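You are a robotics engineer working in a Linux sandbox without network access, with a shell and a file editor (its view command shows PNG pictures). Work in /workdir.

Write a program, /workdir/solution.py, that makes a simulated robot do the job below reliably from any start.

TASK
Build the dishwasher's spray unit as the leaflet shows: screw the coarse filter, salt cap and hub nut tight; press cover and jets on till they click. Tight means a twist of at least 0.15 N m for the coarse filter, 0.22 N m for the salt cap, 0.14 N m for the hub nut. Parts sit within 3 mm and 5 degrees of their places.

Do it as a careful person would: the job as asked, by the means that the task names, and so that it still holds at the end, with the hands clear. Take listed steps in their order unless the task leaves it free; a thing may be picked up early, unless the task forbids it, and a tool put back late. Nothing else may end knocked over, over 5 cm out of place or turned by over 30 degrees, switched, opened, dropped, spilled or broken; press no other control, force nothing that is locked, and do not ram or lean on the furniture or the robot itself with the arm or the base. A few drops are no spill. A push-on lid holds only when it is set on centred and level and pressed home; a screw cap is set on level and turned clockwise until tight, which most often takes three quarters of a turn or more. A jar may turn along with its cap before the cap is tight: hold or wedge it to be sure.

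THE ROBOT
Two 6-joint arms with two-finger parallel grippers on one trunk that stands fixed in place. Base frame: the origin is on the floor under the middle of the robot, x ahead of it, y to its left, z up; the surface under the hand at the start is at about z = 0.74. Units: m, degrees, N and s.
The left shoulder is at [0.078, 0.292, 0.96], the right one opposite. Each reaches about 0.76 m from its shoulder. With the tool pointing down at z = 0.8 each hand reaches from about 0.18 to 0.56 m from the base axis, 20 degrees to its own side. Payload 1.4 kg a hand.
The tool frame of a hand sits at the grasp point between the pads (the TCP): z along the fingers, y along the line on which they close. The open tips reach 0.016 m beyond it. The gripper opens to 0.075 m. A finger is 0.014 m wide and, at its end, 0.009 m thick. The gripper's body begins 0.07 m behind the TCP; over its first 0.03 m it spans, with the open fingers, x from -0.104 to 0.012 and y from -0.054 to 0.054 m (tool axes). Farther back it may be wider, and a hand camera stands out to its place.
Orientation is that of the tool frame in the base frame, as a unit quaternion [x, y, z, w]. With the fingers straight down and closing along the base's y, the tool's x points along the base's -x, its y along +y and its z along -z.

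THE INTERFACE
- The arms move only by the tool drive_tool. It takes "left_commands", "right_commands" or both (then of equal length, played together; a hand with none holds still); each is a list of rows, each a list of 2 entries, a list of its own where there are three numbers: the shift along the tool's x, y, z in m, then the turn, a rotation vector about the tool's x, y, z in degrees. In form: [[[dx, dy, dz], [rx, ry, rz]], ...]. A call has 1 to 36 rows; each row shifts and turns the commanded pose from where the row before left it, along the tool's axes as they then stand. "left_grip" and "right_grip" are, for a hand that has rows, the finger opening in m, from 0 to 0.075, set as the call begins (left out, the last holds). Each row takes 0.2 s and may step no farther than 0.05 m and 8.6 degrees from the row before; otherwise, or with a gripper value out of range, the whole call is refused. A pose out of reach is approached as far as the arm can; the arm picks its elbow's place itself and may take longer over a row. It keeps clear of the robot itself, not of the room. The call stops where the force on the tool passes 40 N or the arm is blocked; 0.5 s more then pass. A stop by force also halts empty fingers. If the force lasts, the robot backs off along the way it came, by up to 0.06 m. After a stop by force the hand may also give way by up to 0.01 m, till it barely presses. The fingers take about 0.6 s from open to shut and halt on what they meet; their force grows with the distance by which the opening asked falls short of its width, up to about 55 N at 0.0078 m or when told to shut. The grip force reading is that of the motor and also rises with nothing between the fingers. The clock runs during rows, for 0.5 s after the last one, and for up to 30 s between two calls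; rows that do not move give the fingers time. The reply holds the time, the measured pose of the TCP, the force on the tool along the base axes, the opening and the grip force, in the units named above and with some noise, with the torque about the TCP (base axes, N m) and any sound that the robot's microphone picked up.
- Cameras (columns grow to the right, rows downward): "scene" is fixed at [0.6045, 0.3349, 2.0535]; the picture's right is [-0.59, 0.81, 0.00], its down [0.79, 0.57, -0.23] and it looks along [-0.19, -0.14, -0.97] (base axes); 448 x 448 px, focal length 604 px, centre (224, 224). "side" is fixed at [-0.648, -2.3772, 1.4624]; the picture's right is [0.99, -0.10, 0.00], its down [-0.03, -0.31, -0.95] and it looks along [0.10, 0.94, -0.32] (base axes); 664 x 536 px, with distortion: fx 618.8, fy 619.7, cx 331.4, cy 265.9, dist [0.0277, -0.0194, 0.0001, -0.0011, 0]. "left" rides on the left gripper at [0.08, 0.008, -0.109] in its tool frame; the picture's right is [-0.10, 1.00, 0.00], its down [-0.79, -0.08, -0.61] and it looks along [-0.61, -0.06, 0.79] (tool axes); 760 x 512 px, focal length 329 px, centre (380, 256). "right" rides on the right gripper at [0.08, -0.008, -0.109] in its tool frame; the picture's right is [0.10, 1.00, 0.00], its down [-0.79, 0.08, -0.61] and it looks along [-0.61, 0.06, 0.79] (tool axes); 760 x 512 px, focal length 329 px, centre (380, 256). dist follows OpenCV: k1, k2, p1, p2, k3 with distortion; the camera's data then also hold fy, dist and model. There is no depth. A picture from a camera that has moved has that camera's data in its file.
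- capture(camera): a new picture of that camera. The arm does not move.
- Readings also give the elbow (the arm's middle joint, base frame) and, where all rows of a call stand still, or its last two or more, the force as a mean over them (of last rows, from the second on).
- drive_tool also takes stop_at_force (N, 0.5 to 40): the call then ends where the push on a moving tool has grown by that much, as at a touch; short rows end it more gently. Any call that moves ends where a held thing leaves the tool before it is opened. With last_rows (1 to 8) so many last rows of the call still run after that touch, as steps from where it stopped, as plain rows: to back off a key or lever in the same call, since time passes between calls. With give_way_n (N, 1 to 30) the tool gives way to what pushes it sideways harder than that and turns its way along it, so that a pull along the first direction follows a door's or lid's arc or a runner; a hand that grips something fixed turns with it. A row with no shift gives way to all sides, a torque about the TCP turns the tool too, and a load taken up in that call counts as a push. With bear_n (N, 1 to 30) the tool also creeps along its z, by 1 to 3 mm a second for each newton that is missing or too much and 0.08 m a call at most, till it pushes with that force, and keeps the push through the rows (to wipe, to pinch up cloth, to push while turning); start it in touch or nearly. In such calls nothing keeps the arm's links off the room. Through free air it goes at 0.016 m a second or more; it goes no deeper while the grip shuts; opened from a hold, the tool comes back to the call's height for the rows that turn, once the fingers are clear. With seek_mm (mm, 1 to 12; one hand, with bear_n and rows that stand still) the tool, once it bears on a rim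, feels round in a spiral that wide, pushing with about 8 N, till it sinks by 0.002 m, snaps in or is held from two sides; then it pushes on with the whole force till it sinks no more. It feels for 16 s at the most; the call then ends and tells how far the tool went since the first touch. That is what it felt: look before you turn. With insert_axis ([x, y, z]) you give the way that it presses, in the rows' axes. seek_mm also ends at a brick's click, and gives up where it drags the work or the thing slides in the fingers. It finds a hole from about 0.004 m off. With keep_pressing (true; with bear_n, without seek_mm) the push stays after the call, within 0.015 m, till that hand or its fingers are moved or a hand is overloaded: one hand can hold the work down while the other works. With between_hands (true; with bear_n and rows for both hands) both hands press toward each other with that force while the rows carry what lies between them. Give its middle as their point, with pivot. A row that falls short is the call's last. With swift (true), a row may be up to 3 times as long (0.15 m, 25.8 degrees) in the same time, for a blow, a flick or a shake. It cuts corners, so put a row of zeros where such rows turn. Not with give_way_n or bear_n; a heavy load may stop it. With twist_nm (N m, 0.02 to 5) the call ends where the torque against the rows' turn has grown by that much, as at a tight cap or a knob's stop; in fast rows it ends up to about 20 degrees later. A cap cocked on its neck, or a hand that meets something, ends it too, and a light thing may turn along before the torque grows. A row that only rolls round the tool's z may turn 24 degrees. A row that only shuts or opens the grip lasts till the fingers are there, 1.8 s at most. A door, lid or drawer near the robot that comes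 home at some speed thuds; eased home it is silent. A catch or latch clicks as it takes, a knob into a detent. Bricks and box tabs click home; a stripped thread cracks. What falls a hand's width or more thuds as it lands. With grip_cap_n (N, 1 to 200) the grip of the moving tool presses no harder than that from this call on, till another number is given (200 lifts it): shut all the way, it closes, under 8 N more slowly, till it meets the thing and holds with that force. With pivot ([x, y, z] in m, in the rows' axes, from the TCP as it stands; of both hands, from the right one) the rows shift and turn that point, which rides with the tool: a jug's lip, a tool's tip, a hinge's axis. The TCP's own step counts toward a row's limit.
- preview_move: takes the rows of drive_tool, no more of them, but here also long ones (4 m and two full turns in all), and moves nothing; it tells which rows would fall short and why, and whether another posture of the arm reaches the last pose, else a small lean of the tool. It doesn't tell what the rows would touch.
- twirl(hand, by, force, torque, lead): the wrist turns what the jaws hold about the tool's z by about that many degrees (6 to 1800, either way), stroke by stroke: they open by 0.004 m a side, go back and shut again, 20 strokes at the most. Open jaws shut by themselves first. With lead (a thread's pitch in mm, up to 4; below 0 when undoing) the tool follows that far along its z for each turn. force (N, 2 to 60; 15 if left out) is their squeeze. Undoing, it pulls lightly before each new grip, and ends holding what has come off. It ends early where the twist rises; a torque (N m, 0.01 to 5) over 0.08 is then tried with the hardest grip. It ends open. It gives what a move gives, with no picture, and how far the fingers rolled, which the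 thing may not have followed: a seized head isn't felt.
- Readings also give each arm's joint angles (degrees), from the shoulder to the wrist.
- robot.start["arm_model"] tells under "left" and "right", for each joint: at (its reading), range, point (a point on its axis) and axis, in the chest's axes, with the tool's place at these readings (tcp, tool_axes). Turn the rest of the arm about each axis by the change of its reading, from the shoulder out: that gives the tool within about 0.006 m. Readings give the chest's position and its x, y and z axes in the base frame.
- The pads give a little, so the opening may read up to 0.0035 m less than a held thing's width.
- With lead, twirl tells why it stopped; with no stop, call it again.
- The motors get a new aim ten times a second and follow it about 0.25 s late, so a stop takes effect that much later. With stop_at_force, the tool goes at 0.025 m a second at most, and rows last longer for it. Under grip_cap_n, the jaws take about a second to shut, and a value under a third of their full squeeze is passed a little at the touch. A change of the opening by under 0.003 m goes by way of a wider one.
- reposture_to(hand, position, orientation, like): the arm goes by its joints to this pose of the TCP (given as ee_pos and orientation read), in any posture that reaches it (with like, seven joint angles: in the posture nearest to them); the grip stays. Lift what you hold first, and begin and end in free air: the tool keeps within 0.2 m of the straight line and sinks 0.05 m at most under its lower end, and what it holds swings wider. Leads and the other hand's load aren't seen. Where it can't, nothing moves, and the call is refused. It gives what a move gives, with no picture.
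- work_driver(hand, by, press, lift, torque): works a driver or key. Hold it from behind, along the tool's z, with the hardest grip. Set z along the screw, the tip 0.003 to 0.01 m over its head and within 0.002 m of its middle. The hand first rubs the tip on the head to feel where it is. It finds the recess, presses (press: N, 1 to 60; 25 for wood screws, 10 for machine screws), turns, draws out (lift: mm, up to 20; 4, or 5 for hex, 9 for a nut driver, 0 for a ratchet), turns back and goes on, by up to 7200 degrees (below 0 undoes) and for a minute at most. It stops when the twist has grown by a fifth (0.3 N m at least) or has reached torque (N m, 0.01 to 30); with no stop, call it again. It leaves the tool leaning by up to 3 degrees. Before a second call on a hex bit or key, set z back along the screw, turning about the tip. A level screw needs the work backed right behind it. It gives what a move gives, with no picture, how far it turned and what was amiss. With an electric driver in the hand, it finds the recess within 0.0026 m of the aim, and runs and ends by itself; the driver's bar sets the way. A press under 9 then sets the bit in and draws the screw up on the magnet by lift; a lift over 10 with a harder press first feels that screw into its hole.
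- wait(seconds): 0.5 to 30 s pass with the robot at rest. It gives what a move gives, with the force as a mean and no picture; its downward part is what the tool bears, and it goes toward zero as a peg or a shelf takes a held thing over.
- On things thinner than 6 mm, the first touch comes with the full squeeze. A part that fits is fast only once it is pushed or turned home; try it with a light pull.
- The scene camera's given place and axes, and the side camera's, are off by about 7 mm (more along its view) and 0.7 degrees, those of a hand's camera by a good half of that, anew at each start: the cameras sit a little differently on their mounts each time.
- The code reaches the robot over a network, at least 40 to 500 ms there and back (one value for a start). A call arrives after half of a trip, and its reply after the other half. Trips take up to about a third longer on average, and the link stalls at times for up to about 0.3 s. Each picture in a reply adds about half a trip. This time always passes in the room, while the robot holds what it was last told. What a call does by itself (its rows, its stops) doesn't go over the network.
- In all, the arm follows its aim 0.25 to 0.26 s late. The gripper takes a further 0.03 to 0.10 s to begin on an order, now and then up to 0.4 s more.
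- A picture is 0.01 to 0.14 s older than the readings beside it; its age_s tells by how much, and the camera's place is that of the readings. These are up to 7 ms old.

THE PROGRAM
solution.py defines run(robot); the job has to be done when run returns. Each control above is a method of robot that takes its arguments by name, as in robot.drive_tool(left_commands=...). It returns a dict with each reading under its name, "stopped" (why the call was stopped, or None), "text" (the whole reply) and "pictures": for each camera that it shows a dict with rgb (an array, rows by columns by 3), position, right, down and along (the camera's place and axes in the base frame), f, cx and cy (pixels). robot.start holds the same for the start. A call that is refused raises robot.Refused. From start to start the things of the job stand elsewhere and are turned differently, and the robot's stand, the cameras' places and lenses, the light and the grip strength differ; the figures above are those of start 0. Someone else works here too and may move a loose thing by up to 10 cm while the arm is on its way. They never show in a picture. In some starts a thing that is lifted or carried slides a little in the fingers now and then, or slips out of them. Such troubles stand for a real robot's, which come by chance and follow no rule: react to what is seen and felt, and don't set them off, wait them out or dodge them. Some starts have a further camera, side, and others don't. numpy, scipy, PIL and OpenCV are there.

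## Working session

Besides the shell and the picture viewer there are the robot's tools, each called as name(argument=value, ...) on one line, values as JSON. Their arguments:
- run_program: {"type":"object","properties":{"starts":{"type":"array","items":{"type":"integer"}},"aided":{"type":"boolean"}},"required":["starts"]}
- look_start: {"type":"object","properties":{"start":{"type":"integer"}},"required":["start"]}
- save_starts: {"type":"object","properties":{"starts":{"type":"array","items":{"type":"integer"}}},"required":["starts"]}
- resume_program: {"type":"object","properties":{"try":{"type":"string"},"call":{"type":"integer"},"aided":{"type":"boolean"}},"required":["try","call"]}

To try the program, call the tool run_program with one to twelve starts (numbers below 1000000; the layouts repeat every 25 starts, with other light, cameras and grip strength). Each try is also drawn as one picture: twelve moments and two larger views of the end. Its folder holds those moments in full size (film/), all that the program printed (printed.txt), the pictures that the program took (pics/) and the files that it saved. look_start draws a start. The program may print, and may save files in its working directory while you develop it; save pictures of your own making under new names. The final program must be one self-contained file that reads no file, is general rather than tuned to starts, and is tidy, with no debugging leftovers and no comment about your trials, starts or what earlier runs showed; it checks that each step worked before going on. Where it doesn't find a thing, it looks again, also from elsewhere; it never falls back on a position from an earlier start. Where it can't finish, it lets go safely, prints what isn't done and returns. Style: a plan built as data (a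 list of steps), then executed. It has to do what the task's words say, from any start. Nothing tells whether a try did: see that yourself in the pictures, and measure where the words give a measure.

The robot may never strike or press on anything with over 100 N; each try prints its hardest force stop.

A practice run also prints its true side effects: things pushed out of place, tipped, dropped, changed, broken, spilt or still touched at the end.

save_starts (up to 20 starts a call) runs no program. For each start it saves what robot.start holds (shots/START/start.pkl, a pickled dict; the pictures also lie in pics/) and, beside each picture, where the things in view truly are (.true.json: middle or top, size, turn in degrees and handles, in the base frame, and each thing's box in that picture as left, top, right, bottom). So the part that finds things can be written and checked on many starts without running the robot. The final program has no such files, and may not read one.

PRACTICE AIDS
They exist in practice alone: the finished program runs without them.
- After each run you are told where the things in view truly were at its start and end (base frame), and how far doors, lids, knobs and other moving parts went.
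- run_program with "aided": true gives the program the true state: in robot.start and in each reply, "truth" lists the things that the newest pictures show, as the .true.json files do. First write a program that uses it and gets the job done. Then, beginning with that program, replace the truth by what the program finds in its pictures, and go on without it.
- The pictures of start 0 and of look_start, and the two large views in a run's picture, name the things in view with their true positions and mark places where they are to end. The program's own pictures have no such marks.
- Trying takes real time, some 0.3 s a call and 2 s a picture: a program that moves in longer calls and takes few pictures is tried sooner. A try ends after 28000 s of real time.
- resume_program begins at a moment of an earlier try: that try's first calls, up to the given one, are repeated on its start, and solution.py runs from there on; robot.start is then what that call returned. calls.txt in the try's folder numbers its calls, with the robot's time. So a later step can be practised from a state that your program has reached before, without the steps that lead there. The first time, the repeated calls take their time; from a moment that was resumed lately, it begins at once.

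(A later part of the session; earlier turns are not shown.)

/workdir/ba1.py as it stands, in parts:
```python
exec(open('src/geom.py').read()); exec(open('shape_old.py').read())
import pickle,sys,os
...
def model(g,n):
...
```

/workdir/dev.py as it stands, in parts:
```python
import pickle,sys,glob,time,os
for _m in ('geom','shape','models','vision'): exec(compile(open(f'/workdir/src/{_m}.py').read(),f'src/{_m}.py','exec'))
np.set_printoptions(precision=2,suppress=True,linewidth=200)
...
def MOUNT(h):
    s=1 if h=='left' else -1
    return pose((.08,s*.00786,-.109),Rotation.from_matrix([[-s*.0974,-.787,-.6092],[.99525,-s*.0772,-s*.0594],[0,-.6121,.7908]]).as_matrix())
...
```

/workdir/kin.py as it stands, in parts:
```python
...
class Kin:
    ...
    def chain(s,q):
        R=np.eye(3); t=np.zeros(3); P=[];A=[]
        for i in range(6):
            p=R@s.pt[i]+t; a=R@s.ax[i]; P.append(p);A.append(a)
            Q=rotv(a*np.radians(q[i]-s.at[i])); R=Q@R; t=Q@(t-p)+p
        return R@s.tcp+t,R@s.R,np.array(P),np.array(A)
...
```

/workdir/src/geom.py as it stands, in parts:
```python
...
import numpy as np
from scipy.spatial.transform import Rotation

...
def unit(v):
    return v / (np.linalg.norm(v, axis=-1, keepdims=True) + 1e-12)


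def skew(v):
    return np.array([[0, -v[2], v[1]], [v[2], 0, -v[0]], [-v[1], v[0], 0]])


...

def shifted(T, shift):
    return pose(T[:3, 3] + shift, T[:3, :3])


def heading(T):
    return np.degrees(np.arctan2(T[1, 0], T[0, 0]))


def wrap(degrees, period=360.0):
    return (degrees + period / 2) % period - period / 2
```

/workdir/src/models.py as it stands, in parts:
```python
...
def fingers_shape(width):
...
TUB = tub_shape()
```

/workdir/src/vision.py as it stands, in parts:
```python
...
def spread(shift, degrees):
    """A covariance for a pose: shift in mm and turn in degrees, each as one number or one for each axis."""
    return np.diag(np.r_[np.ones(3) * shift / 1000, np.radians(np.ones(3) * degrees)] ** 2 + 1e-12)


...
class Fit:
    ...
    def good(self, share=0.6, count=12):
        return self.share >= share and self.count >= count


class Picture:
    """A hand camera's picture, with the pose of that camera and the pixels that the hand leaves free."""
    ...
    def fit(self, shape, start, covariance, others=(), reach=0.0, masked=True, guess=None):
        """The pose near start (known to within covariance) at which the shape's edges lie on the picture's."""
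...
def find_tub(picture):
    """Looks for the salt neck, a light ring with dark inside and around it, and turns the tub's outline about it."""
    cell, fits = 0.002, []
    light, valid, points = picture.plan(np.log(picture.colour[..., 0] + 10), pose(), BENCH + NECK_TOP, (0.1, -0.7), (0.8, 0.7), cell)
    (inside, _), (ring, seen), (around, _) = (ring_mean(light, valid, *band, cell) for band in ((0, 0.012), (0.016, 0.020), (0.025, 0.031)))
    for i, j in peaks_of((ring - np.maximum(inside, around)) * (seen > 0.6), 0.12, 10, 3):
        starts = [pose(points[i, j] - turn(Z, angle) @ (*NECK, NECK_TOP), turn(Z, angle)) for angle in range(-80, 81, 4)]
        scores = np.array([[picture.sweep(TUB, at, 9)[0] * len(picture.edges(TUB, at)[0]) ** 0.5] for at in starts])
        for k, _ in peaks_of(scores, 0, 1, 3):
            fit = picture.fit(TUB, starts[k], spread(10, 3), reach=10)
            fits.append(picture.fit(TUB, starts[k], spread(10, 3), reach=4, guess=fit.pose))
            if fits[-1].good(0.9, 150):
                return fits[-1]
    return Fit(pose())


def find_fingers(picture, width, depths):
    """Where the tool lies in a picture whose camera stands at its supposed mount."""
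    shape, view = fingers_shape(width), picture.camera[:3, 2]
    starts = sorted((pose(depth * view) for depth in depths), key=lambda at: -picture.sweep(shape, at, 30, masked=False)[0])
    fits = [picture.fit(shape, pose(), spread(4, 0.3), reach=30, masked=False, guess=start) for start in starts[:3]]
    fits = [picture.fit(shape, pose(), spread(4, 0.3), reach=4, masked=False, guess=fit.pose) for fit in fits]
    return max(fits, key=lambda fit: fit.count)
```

```bash
cd /workdir && python3 - <<'E'
s=open('src/geom.py').read()
i=s.index('def skew'); j=s.index('def shifted')
s=s[:i]+'''def dot(a, b):
    return np.sum(a * b, -1)


def rot(vector):
    """The rotation matrices of rotation vectors in radians."""
    return Rotation.from_rotvec(np.array(vector, float)).as_matrix()


def turn(axis, degrees):
    return rot(axis * np.radians(degrees)[..., None])


def rotvec(matrix):
    return Rotation.from_matrix(matrix).as_rotvec()


def turned(rotation, vector):
    return (rotation @ np.asarray(vector, float)[..., None])[..., 0]


def angle_about(axis, a, b):
    """The degrees by which a has to turn about the axis to point like b."""
    return np.degrees(np.arctan2(dot(axis, np.cross(a, b)), dot(a, b) - dot(a, axis) * dot(b, axis)))


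def pose(position=(0, 0, 0), rotation=np.eye(3)):
    T = np.zeros(np.broadcast_shapes(np.shape(position)[:-1], rotation.shape[:-2]) + (4, 4))
    T[..., :3, :3], T[..., :3, 3], T[..., 3, 3] = rotation, position, 1
    return T


def inverse(T):
    back = np.swapaxes(T[..., :3, :3], -1, -2)
    return pose(-turned(back, T[..., :3, 3]), back)


def apply(T, points):
    """The points as a pose carries them; for many poses, all of the points for each."""
    return np.asarray(points) @ np.swapaxes(T[..., :3, :3], -1, -2) + (T[:3, 3] if T.ndim == 2 else T[:, None, :3, 3])


def nudged(T, step):
    """T shifted by step[:3] and turned about its own origin by step[3:], along the outer axes."""
    return pose(T[..., :3, 3] + step[..., :3], rot(step[..., 3:]) @ T[..., :3, :3])


def difference(A, B):
    """The step that nudges B into A."""
    return np.concatenate([A[..., :3, 3] - B[..., :3, 3], rotvec(A[..., :3, :3] @ np.swapaxes(B[..., :3, :3], -1, -2))], -1)


'''+s[j:].replace("pose(T[:3, 3] + shift, T[:3, :3])","pose(T[..., :3, 3] + shift, T[..., :3, :3])")
open('src/geom.py','w').write(s)
s=open('src/vision.py').read().replace("good(0.9, 150)","good(0.86, 150)")
open('src/vision.py','w').write(s)
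E
cat > src/arm.py <<'E'


# ---------------------------------------------------------------- arms

JOINTS = [0, 1, 3, 4, 5, 6]
DOWN = np.diag([-1.0, 1.0, -1.0])
OPEN = 0.075
PLAY = 0.28        # degrees by which a joint trails its command
LEAST_ELBOW = 28   # degrees; a straighter arm follows badly
STILL = [[0, 0, 0], [0, 0, 0]]


def exact(axes):
    """The rotation nearest to three rounded axes."""
    return Rotation.from_matrix(np.transpose(axes)).as_matrix()


class Chain:
    """An arm's kinematics as its motors know them: a swivel, three parallel joints and a wrist. Angles in degrees."""

    def __init__(self, model, chest):
        self.home, self.limits, points, axes = (np.array(model[key], float)[JOINTS] for key in ("at", "range", "point", "axis"))
        self.limits[2, 0] = LEAST_ELBOW
        self.points, self.axes = apply(chest, points), unit(axes) @ chest[:3, :3].T
        self.tool = chest @ pose(model["tcp"], exact(model["tool_axes"]))
        self.wrist = self.points[5] + self.axes[5] * dot(self.points[4] - self.points[5], self.axes[5])

    def forward(self, joints):
        T = self.tool
        for i in reversed(range(6)):
            rotation = turn(self.axes[i], joints[..., i] - self.home[i])
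            T = pose(self.points[i] - rotation @ self.points[i], rotation) @ T
        return T

    def solve(self, T):
        """The joints for poses; where one is too far, the elbow's angle lies below its limit."""
        (swivel, hinge, _, _, side, shaft), points = self.axes, self.points
        rotation = T[..., :3, :3] @ self.tool[:3, :3].T
        wrist = T[..., :3, 3] + turned(rotation, self.wrist - self.tool[:3, 3]) - points[0]
        swing = angle_about(swivel, self.wrist - points[0], wrist)
        rotation, wrist = turn(swivel, -swing) @ rotation, points[0] + turned(turn(swivel, -swing), wrist)
        new_shaft = turned(rotation, shaft)
        new_side = unit(np.cross(hinge, new_shaft)) * np.sign(dot(side, np.cross(hinge, shaft)))
        pitch = angle_about(hinge, side, new_side)
        yaw = angle_about(new_side, turned(turn(hinge, pitch), shaft), new_shaft)
        roll = angle_about(new_shaft, new_side, turned(rotation, side))
        span = wrist + turned(turn(hinge, pitch), points[3] - self.wrist) - points[1]
        upper, fore, span = (v - dot(v, hinge)[..., None] * hinge for v in (points[2] - points[1], points[3] - points[2], span))
        cosine = (dot(span, span) - dot(upper, upper) - dot(fore, fore)) / (2 * np.sqrt(dot(upper, upper) * dot(fore, fore)))
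        elbow = np.degrees(np.arccos(np.clip(cosine, -1, 1))) - angle_about(hinge, upper, fore)
        kept = np.maximum(elbow, LEAST_ELBOW - self.home[2])
        shoulder = angle_about(hinge, upper + turned(turn(hinge, kept), fore), span)
        return wrap(self.home + np.stack([swing, shoulder, elbow, pitch - shoulder - kept, yaw, roll], -1))

    def slack(self, joints):
        """How many degrees the joints stay within their limits."""
        return np.minimum(joints - self.limits[:, 0], self.limits[:, 1] - joints).min(-1)


class Arm:
    """One arm. Its errors (joint offsets, sag, base, camera mount) turn readings into true poses and back."""

    DOUBT = np.r_[[2.0] * 6, [0.04] * 2, [0.003] * 3, np.radians([0.3] * 3), [0.004] * 3, np.radians([0.35] * 3)]

    def __init__(self, robot, hand):
        self.robot, self.hand, self.side = robot, hand, 1 if hand == "left" else -1
        start = robot.start
        self.chain = Chain(start["arm_model"][hand], pose(start["chest position"], exact(start["chest axes"])))
        self.errors, self.leaning = np.zeros(len(self.DOUBT)), np.zeros(6)
        self.read(start)
        shot = start["pictures"][hand]
        self.given_mount = inverse(self.reading) @ pose(shot["position"], exact([shot["right"], shot["down"], shot["along"]]))

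    def read(self, reply):
        self.reply, self.width = reply, reply[self.hand + "_width"]
        self.reading = pose(reply[self.hand + "_ee_pos"], Rotation.from_quat(reply[self.hand + "_orientation"]).as_matrix())
        self.joints = self.chain.solve(self.reading)

    def bend(self, joints, errors):
        """By how much the joints truly differ from their readings."""
        upper, fore, hand = np.moveaxis(np.sin(np.radians(np.cumsum(joints[..., 1:4], -1) - (0, 14, 0))), -1, 0)
        load = 4.6 * fore + 1.6 * hand
        sag = np.stack([0 * load, (0.05 + errors[6]) * (load + 7.9 * upper), (0.05 + errors[7]) * load] + [0 * load] * 3, -1)
        return errors[:6] + sag

    def true(self, joints, errors=None):
        errors = self.errors if errors is None else errors
        return nudged(pose(), errors[8:14]) @ self.chain.forward(joints + self.bend(joints, errors))

    def mount(self, errors=None):
        return nudged(self.given_mount, (self.errors if errors is None else errors)[14:])

    def aim(self, T):
        """The joint readings at which the tool truly is at T."""
        joints = self.chain.solve(inverse(nudged(pose(), self.errors[8:14])) @ T)
        return joints - self.bend(joints - self.errors[:6], self.errors)

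    def reaches(self, T, spare=1.0):
        return self.chain.slack(self.aim(T)) > spare

    @property
    def tool(self):
        return self.true(self.joints)

    def call(self, rows, grip=None, **options):
        self.read(self.robot.drive_tool(**{self.hand + "_commands": rows}, **({} if grip is None else {self.hand + "_grip": float(grip)}), **options))
        return self.reply

    def follow(self, path, grip=None, **options):
        """Leads the joints through a path, a row for each step, with the command ahead by the play of each joint."""
        last, commands = self.joints, [self.joints + PLAY * self.leaning]
        for joints in path:
            moving = np.abs(joints - last) > 0.025
            self.leaning, last = np.where(moving, np.sign(joints - last), self.leaning), np.where(moving, joints, last)
            commands.append(last + PLAY * self.leaning)
        poses = self.chain.forward(np.array(commands))
        rows = []
        for A, B in zip(poses, poses[1:]):
            step = difference(B, A)
            count = int(max(np.linalg.norm(step[:3]) / 0.049, np.linalg.norm(step[3:]) / np.radians(8.4))) + 1
            for k in range(count):
                back = (rot(step[3:] * k / count) @ A[:3, :3]).T
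                rows.append([(back @ step[:3] / count).tolist(), np.degrees(back @ step[3:] / count).tolist()])
        for k in range(0, len(rows), 36):
            if self.call(rows[k:k + 36], grip, **options)["stopped"]:
                break
        return self.reply["stopped"]

    def line(self, start, end, pace):
        """The joints along a straight way, drawn in where it is out of reach."""
        step = difference(end, start)
        count = int(max(np.linalg.norm(step[:3]), 0.3 * np.linalg.norm(step[3:])) / pace) + 1
        return self.within_limits(self.aim(nudged(start, np.linspace(0, 1, count + 1)[1:, None] * step)))

    def sweep(self, start, end, pace):
        """The joints on their own straight way between two poses."""
        start, end = self.within_limits(self.aim(start)), self.within_limits(self.aim(end))
        step = difference(self.true(end), self.true(start))
        count = int(max(np.linalg.norm(step[:3]), np.abs(end - start).max() / 190) / pace) + 1
        return np.linspace(start, end, count + 1)[1:]

    def within_limits(self, joints):
        return np.clip(joints, self.chain.limits[:, 0], self.chain.limits[:, 1] - 0.5)

    def go(self, goal, pace=0.01, grip=None, **options):
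        return self.follow(self.line(self.tool, goal, pace), grip, **options)

    def miss(self, goal):
        step = difference(goal, self.tool)
        return max(np.linalg.norm(step[:2]), 0.5 * abs(step[2]), 0.04 * np.linalg.norm(step[3:]))

    def settle(self, goal, tolerance=0.0004, tries=5):
        """Goes to a pose nearby and takes out what friction leaves."""
        for _ in range(tries):
            if self.miss(goal) < tolerance or self.go(goal):
                break
        return self.miss(goal)


class Calibration:
    """Finds the errors of both arms and the tub's place from all sightings of the tub and of the fingers."""

    def __init__(self, arms):
        self.arms, self.place, self.sightings = arms, None, {arm: ([], []) for arm in arms}

    @property
    def tub(self):
        return pose((*self.place[:2], BENCH), turn(Z, self.place[2]))

    def add(self, arm, camera, fit, is_tub):
        """A fit made with the camera supposed there: of the tub in the room, or of the fingers in the tool's frame."""
        noise = np.linalg.inv(spread(0.6, 0.12) if is_tub else spread(0.3, 0.25))
        values, vectors = np.linalg.eigh(noise - noise @ np.linalg.solve(fit.information + noise, noise))
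        self.sightings[arm][is_tub].append((arm.joints, inverse(camera) @ fit.pose, (vectors * np.sqrt(np.maximum(values, 0))).T))
        if is_tub and self.place is None:
            self.place = np.r_[fit.pose[:2, 3], heading(fit.pose)]

    def misses(self, guess):
        misses = [guess[:3] * 1e-6]
        for arm, errors in zip(self.arms, np.split(guess[3:] * np.tile(Arm.DOUBT, 2), 2)):
            for is_tub, sightings in enumerate(self.sightings[arm]):
                if sightings:
                    joints, seen, weights = map(np.array, zip(*sightings))
                    seen = arm.mount(errors) @ seen
                    if is_tub:
                        seen = arm.true(joints, errors) @ seen
                    miss = turned(weights, difference(seen, pose((*guess[:2], BENCH), turn(Z, guess[2])) if is_tub else pose()))
                    size = dot(miss, miss)[:, None] + 1e-9
                    misses.append((miss * np.sqrt(30 * np.log1p(size / 30) / size)).ravel())
        return np.concatenate(misses + [guess[3:]])

    def solve(self):
        place = np.zeros(3) if self.place is None else self.place
        guess = least_squares(self.misses, np.concatenate([place] + [arm.errors / Arm.DOUBT for arm in self.arms]), x_scale="jac", max_nfev=12, ftol=1e-4).x
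        for arm, errors in zip(self.arms, np.split(guess[3:], 2)):
            arm.errors = errors * Arm.DOUBT
        if self.place is not None:
            self.place = guess[:3]
E
sed -i 's/^from scipy.spatial.transform import Rotation/from scipy.optimize import least_squares\nfrom scipy.spatial.transform import Rotation/' src/geom.py
sed -i "s/for _m in ('geom','shape','models','vision')/for _m in ('geom','shape','models','vision','arm')/" dev.py
cat > t_arm.py <<'E'
from dev import *
class R: pass
for s in (0,22,7):
  R.start=pickle.load(open(f'shots/{s}/start.pkl','rb'))
  print(R.start['chest position'],R.start['chest axes'])
  for h in('left','right'):
    a=Arm(R,h); print(a.joints,a.chain.home,difference(a.given_mount,MOUNT(h))*1000)
    q=np.random.uniform([-60,-20,35,-80,50,-110],[80,70,140,80,130,110],(2000,6)); t=time.time()
    T=a.chain.forward(q); q2=a.chain.solve(T); ok=np.abs(q2-q).max(1)<1
    print(ok.mean(),np.abs(q2-q)[ok].max(0),np.abs(difference(a.chain.forward(q2),T))[ok].max(0)*1000,time.time()-t)
    a.errors=Arm.DOUBT*np.random.randn(20); T=a.true(q); print(np.median(np.abs(a.aim(T)-q),0))
E
python3 t_arm.py
```

```text
[-0.0001, -0.0001, 0.9601] [[1.0, 0.0, 0.0], [0.0, 1.0, 0.0], [0.0, 0.0, 1.0]]
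[23.63  3.62 92.74 83.5  89.69 23.63] [23.67  3.57 92.79 83.48 89.71 23.72] [-0.   -0.51  0.15 -0.46 -0.71 -0.8 ]
0.9945 [0.45 0.05 0.07 0.09 0.28 0.36] [0.08 0.07 0.04 0.01 0.01 0.01] 0.03318381309509277
[0. 0. 0. 0. 0. 0.]
[45.34 20.64 71.93 87.43 89.67 45.11] [45.36 20.6  71.95 87.44 89.71 45.14] [ 0.37  0.12 -0.41 -0.13 -0.56  0.01]
0.9965 [0.94 0.04 0.07 0.05 0.62 0.71] [0.05 0.05 0.05 0.07 0.07 0.05] 0.030132293701171875
[0.   0.   0.01 0.01 0.   0.  ]
[-0.0002, -0.0, 0.9598] [[1.0, 0.0, 0.0], [0.0, 1.0, 0.0], [0.0, 0.0, 1.0]]
[  0.17   7.98 118.27  53.42  89.89  -0.18] [  0.18   7.96 118.34  53.37  89.9   -0.21] [ 0.2  -0.46  0.3  -0.99 -0.49  1.02]
0.993 [0.3  0.03 0.09 0.28 0.17 0.35] [0.06 0.06 0.04 0.01 0.01 0.  ] 0.029434680938720703
[0. 0. 0. 0. 0. 0.]
[ 0.29 26.98 92.98 59.58 89.66 -0.29] [ 0.28 26.9  93.14 59.47 89.65 -0.25] [ 0.51  0.22 -0.5  -1.08 -1.    0.99]
0.9975 [0.09 0.02 0.05 0.1  0.01 0.12] [0.05 0.05 0.05 0.03 0.03 0.02] 0.03235769271850586
[0.   0.01 0.01 0.   0.   0.  ]
[-0.0001, 0.0, 0.9599] [[1.0, 0.0004, 0.0], [-0.0004, 1.0, 0.0], [0.0, 0.0, 1.0]]
[42.62 14.52 79.83 85.23 90.22 42.48] [42.59 14.47 79.9  85.22 90.18 42.45] [-0.05  0.56  0.14  0.98 -1.6  -0.43]
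0.9975 [0.17 0.02 0.04 0.09 0.08 0.17] [0.05 0.04 0.04 0.1  0.1  0.09] 0.03338623046875
[0.   0.   0.01 0.   0.   0.  ]
[26.79  9.11 86.11 84.22 90.16 26.81] [26.82  9.07 86.18 84.18 90.21 26.81] [ 0.01 -0.22 -0.52  1.03 -2.65 -1.23]
0.995 [0.27 0.02 0.03 0.07 0.1  0.25] [0.02 0.03 0.02 0.08 0.08 0.07] 0.032140254974365234
[0. 0. 0. 0. 0. 0.]
```

```bash
cd /workdir && python3 - <<'E'
s=open('src/arm.py').read()
s=s.replace('''        self.errors, self.leaning = np.zeros(len(self.DOUBT)), np.zeros(6)
        self.read(start)
        shot = start["pictures"][hand]
        self.given_mount = inverse(self.reading) @ pose(shot["position"], exact([shot["right"], shot["down"], shot["along"]]))
''','''        self.errors, self.leaning, self.mount_offsets = np.zeros(len(self.DOUBT)), np.zeros(6), []
        self.read(start)
        self.given_mount = inverse(self.reading) @ camera_of(start["pictures"][hand])
''')
s=s.replace('''class Chain:''','''def camera_of(shot):
    return pose(shot["position"], exact([shot["right"], shot["down"], shot["along"]]))


class Chain:''')
s=s.replace('''    def bend(self''','''    def capture(self):
        """Takes a picture. The camera's place in it is the newest and finest reading of the arm."""
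        shot = self.robot.capture(camera=self.hand)["pictures"][self.hand]
        self.mount_offsets.append(difference(inverse(self.reading) @ camera_of(shot), self.given_mount))
        self.joints = self.chain.solve(camera_of(shot) @ inverse(nudged(self.given_mount, np.median(self.mount_offsets, 0))))
        return shot

    def bend(self''')
open('src/arm.py','w').write(s)
E
cat > exp4.py <<'E'
import pickle,time
def attitudes(yaws,tilts,rolls=(0,)):
    yaw,tilt,roll=(g.ravel().astype(float) for g in np.meshgrid(yaws,tilts,rolls))
    return turn(Z,yaw)@turn(-Y,tilt)@turn(X,roll)@DOWN,yaw,tilt,roll
def run(robot):
    arms=[Arm(robot,h) for h in('left','right')]; cal=Calibration(arms); log=[]; known={}
    def snap(a,tag):
        shot=a.capture(); M=a.mount(); p=Picture(shot,M,M,a.width,(1,1,1))
        if a not in known: f=find_fingers(p,a.width,np.arange(-.012,.013,.002))
        else: f=p.fit(fingers_shape(a.width),pose(),spread(2,.3),reach=4,masked=False)
        if f.good(.7):
            cal.add(a,M,f,False)
            if a not in known: known[a]=0; cal.solve()
        M=a.mount(); p=Picture(shot,a.tool@M,M,a.width,(1,1,1))
        if cal.place is None: g=find_tub(p)
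        else:
            g=p.fit(TUB,cal.tub,spread(12,3),reach=45 if not known.get(a) else 20); g=p.fit(TUB,cal.tub,spread(12,3),reach=5,guess=g.pose)
            if not g.good(.86,100) and not known.get(a): g=find_tub(p)
        print(tag,a.hand,'f%.2f tub %.2f %d'%(f.share,g.share,g.count),np.round(difference(g.pose,cal.tub)*([1000]*3+[57.3]*3),1) if cal.place is not None else '')
        if g.good(.86,70): cal.add(a,p.camera,g,True); cal.solve(); known[a]=known.get(a,0)+1
        log.append(dict(hand=a.hand,joints=a.joints,width=a.width,shot=shot,tag=tag,f=f,g=g,camera=p.camera,M=M))
    def move(a,T):
        path=a.sweep(a.tool,T,.04); a.follow(np.vstack([path,path[-1:],path[-1:]]))
        if a.reply['stopped'] or a.miss(T)>.008: print('miss',a.miss(T),a.reply['stopped'])
    def park(a): move(a,pose((.24,a.side*.365,1.03),turn(Z,a.side*20.)@DOWN))
    def view(a,target,dist,yaws=range(-180,180,15),tilts=(0,10,20,30),want=None):
        R,yaw,tilt,roll=attitudes(yaws,tilts); T=pose(target-R[:,:,2]*dist,R); q=a.aim(T)
        eye=(T@a.mount())[:,:3,3]; v=unit(eye-target)
        cost=np.degrees(np.arccos(v@unit(Z if want is None else want)))+.05*np.abs(q[:,5])+1000*(a.chain.slack(q)<2)+1000*(np.hypot(*(eye[:,:2]-a.chain.points[0,:2]).T)<.12)
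        k=np.argmin(cost); return cost[k],T[k]
    for a in arms:
        if a.tool[2,3]<1: a.go(shifted(a.tool,Z*(1.0-a.tool[2,3])),.03)
        snap(a,'start')
    if cal.place is None:
        for y in(-.2,0,.2):
            a=arms[int(y<=0)]; move(a,view(a,np.array((.42,y,.8)),.22)[1]); snap(a,'search')
            if cal.place is not None: break
    for a,b in(arms,arms[::-1]):
        park(b)
        for yaw in(-60,60,0):
            t=apply(cal.tub,(0,-.02,.08)); az=np.degrees(np.arctan2(*(t-a.chain.points[0])[1::-1]))
            c,T=view(a,t,.14 if yaw else .1,[az+yaw],(0,10,20,30,40))
            if c<1000: move(a,T); snap(a,'cal')
        for x,y in[(x,y) for y in(-.28,-.04,.28) for x in(-.11,.11,.24)]:
            t=apply(cal.tub,(x,y,0)); w=cal.tub[:3,:3]@(np.sign(x)*.15,0,1)
            c,T=view(a,t,.22,want=w)
            if min(arms,key=lambda a:view(a,t,.22,want=w)[0]) is a and c<1000: move(a,T); snap(a,f'{x},{y} cost {c:.0f}')
    print(cal.place,[np.round(a.errors/Arm.DOUBT,1) for a in arms])
    for l in log: l['f']=vars(l['f']); l['g']=vars(l['g'])
    pickle.dump((robot.start,log,cal.place,[a.errors for a in arms]),open('log.pkl','wb'))
E
cat src/geom.py src/shape.py src/models.py src/vision.py src/arm.py exp4.py > solution.py; python3 -c "import solution"
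```

```text
(no output)
```

run_program(starts=[0,22])

```text
start 0: the program ran to its end; ended at 75 s after 34 calls; force stops 0; side effects: none; picture: runs/009_start0/film.png
truly, at the start (base frame, m): drain valve middle [0.528, 0.185, 0.751], turned -108.0 degrees; mesh plate middle [0.327, 0.44, 0.749], turned 82.0 degrees; fine filter middle [0.561, 0.122, 0.773], turned -91.0 degrees; salt seal middle [0.475, 0.031, 0.756], turned -110.0 degrees; bearing washer middle [0.45, -0.039, 0.757], turned -110.0 degrees; spray arm middle [0.567, 0.403, 0.749], turned -94.0 degrees; pump cover middle [0.362, -0.021, 0.748], turned 89.0 degrees; coarse filter middle [0.568, 0.035, 0.768], turned -178.0 degrees; salt cap middle [0.589, -0.092, 0.75], turned -110.0 degrees; hub nut middle [0.478, 0.197, 0.749], turned 10.0 degrees; orange jet middle [0.267, 0.227, 0.748], turned 7.0 degrees; orange jet middle [0.379, 0.048, 0.748], turned 151.0 degrees; white jet middle [0.361, -0.149, 0.746], turned -124.0 degrees; white jet middle [0.309, 0.021, 0.746], turned -19.0 degrees; crumb catcher middle [0.31, -0.225, 0.765], turned -90.0 degrees; washer rest middle [0.464, 0.001, 0.747], turned -110.0 degrees
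truly, at the end (base frame, m): drain valve middle [0.528, 0.185, 0.751], turned -108.0 degrees; mesh plate middle [0.327, 0.44, 0.749], turned 82.0 degrees; fine filter middle [0.561, 0.122, 0.773], turned -91.0 degrees; salt seal middle [0.475, 0.031, 0.756], turned -110.0 degrees; bearing washer middle [0.45, -0.039, 0.757], turned -110.0 degrees; spray arm middle [0.567, 0.403, 0.749], turned -94.0 degrees; pump cover middle [0.362, -0.021, 0.748], turned 89.0 degrees; coarse filter middle [0.568, 0.035, 0.768], turned -178.0 degrees; salt cap middle [0.589, -0.092, 0.75], turned -110.0 degrees; hub nut middle [0.478, 0.197, 0.749], turned 10.0 degrees; orange jet middle [0.379, 0.048, 0.748], turned 151.0 degrees; white jet middle [0.361, -0.149, 0.746], turned -124.0 degrees; white jet middle [0.309, 0.021, 0.746], turned -19.0 degrees; large seal middle [0.535, -0.29, 0.758], turned -90.0 degrees; washer rest middle [0.464, 0.001, 0.747], turned -110.0 degrees; trap body middle [0.418, -0.275, 0.779], turned 80.0 degrees
start left f0.92 tub 0.99 302 
start right f0.97 tub 0.97 291 [ -4.9 -10.6 -12.4  -1.8   1.1   2.2]
cal left f0.95 tub 0.95 254 [ 0.8 -2.9 -1.2 -0.4 -0.4 -0.2]
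cal left f0.86 tub 0.94 327 [-0.2  2.7 -0.2  0.1 -0.1  0.3]
cal left f0.91 tub 0.95 295 [-0.6 -0.5  0.3  0.   0.  -0.1]
-0.11,-0.04 cost 7 left f0.83 tub 0.97 308 [-0.9  0.1 -0.7 -0.2  0.2  0.1]
0.11,-0.04 cost 14 left f0.75 tub 0.91 297 [ 1.   1.   0.1  0.  -0.4  0.2]
0.24,-0.04 cost 41 left f0.99 tub 0.65 15 [ 3.   2.7  4.6 -0.8 -0.2  0.2]
-0.11,0.28 cost 6 left f0.96 tub 0.93 158 [ 2.2  0.4 -1.4  0.4  0.   0.1]
0.11,0.28 cost 16 left f1.00 tub 1.00 31 [-0.7 -1.9  0.8 -0.2  0.   0. ]
0.24,0.28 cost 41 left f0.88 tub 0.00 0 [0. 0. 0. 0. 0. 0.]
cal right f1.00 tub 0.86 279 [ 1.7  1.7  4.4  0.1 -0.1 -0.4]
cal right f0.86 tub 0.87 247 [ 3.4  1.8  0.9  0.3 -0.9 -0.7]
cal right f0.91 tub 0.96 299 [-1.1  1.   0.8  0.1  0.1  0. ]
-0.11,-0.28 cost 7 right f0.96 tub 0.98 257 [ 0.8 -1.4  0.7 -0.   0.2 -0. ]
0.11,-0.28 cost 28 right f0.87 tub 0.92 124 [-2.2  1.  -2.3 -0.   0.3 -0.2]
0.24,-0.28 cost 42 right f0.91 tub 0.00 0 [0. 0. 0. 0. 0. 0.]
[0.34776859 0.19302587 1.033322  ] [array([-0.2, -0.4,  0.2,  0.6,  1.1,  0.6,  0.8,  0. ,  0.1,  0.2,  0.1,
        0.1, -1.6,  0. , -0.5,  0.1,  0.4,  1.5,  0.2, -0.2]), array([ 0.4, -0.3, -0. , -0.6, -0.5,  0.6,  1. ,  0.1, -0.1, -0.2, -0.2,
       -0.2, -1.8, -0. , -0.5, -0.2,  1.3, -0.4, -0.6, -0.7])]

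start 22: the program ran to its end; ended at 63 s after 28 calls; force stops 0; side effects: none; picture: runs/009_start22/film.png
truly, at the start (base frame, m): drain valve middle [0.398, -0.325, 0.751], turned -132.0 degrees; mesh plate middle [0.638, 0.017, 0.749], turned -41.0 degrees; fine filter middle [0.485, -0.404, 0.773], turned 143.0 degrees; salt seal middle [0.357, -0.376, 0.756], turned -127.0 degrees; bearing washer middle [0.312, -0.435, 0.757], turned -127.0 degrees; spray arm middle [0.72, -0.12, 0.749], turned -131.0 degrees; pump cover middle [0.194, -0.401, 0.748], turned 115.0 degrees; coarse filter middle [0.281, -0.215, 0.768], turned -143.0 degrees; salt cap middle [0.282, -0.518, 0.75], turned 71.0 degrees; hub nut middle [0.348, -0.559, 0.749], turned 110.0 degrees; orange jet middle [0.406, -0.052, 0.748], turned -120.0 degrees; orange jet middle [0.546, -0.28, 0.748], turned 84.0 degrees; white jet middle [0.379, -0.488, 0.746], turned -47.0 degrees; washer rest middle [0.337, -0.401, 0.747], turned -127.0 degrees; leaflet middle [0.702, -0.411, 0.873], turned -135.0 degrees; crumb catcher middle [0.095, -0.414, 0.765], turned -135.0 degrees
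truly, at the end (base frame, m): mesh plate middle [0.638, 0.017, 0.749], turned -41.0 degrees; fine filter middle [0.485, -0.404, 0.773], turned 143.0 degrees; salt seal middle [0.357, -0.376, 0.756], turned -127.0 degrees; bearing washer middle [0.312, -0.435, 0.757], turned -127.0 degrees; spray arm middle [0.72, -0.12, 0.749], turned -131.0 degrees; coarse filter middle [0.281, -0.215, 0.768], turned -143.0 degrees; salt cap middle [0.282, -0.518, 0.75], turned 71.0 degrees; hub nut middle [0.348, -0.559, 0.749], turned 110.0 degrees; orange jet middle [0.406, -0.052, 0.748], turned -120.0 degrees; orange jet middle [0.546, -0.28, 0.748], turned 84.0 degrees; leaflet middle [0.702, -0.411, 0.873], turned -135.0 degrees; washer rest middle [0.337, -0.401, 0.747], turned -127.0 degrees
start left f0.96 tub 0.00 0 
start right f0.88 tub 0.91 325 
cal left f0.99 tub 0.89 288 [ 19.1 -19.2   6.8  -3.5   0.4  -1.7]
-0.11,0.28 cost 16 left f0.92 tub 0.91 182 [ 10.5   3.6 -10.4   1.4   0.1  -0.5]
cal right f0.95 tub 0.95 312 [ 2.9  2.5  0.3  0.6 -0.1  0.2]
cal right f0.83 tub 0.90 309 [ 0.8  0.1  0.3 -0.1 -0.2  0.1]
cal right f0.86 tub 0.96 332 [ 0.3 -1.5 -0.3  0.3 -0.1 -0.3]
0.11,-0.28 cost 17 right f0.84 tub 0.93 102 [ 2.7  1.7 -1.3 -0.4 -0.5 -0.2]
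0.24,-0.28 cost 17 right f0.88 tub 0.00 0 [0. 0. 0. 0. 0. 0.]
-0.11,-0.04 cost 10 right f0.78 tub 0.97 272 [-1.2  0.9  0.9  0.4  0.4  0.1]
0.11,-0.04 cost 12 right f0.72 tub 0.83 200 [-0.3 -0.6  0.  -0.4 -0.1 -0.3]
miss 0.015100543696728091 None
0.24,-0.04 cost 28 right f1.00 tub 0.86 177 [ 4.3 -0.3  4.5 -0.3 -0.  -0.1]
miss 0.01930052633423962 None
0.11,0.28 cost 47 right f0.99 tub 1.00 33 [ 1.4  0.3  1.   0.1  0.  -0.2]
[  0.39646556  -0.15800862 -45.68429807] [array([-0.1, -0.6,  1.5,  0.4,  0. , -1.5, -0.2,  0.3,  0. ,  0. , -0. ,
        0.7, -2.2,  0. ,  0.1,  0.3, -0.6, -0.2,  0.4,  0.3]), array([-0.1,  0.1,  0.5,  1.7,  0.3,  2.1, -0.8,  0.1, -0. , -0. ,  0.9,
       -0.3, -1.6, -0. ,  1.1, -0.6, -0.4,  0.4, -1.1, -0.3])]
```

```bash
cd /workdir && python3 - <<'E'
s=open('src/arm.py').read()
s=s.replace('''    def true(self, joints, errors=None):
        errors = self.errors if errors is None else errors
        return nudged(pose(), errors[8:14]) @ self.chain.forward(joints + self.bend(joints, errors))
''','''    def base(self, errors):
        return nudged(pose(self.chain.points[0]), errors[8:14]) @ pose(-self.chain.points[0])

    def true(self, joints, errors=None):
        errors = self.errors if errors is None else errors
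        return self.base(errors) @ self.chain.forward(joints + self.bend(joints, errors))
''').replace("inverse(nudged(pose(), self.errors[8:14])) @ T","inverse(self.base(self.errors)) @ T")
open('src/arm.py','w').write(s)
s=open('exp4.py').read()
s=s.replace("def run(robot):","def run(robot):\n    out=open('notes.txt','w')\n    def print(*a): out.write(' '.join(map(str,a))+'\\n'); out.flush()")
open('exp4.py','w').write(s)
E
cat src/geom.py src/shape.py src/models.py src/vision.py src/arm.py exp4.py > solution.py; python3 -c "import solution"
```

```text
(no output)
```

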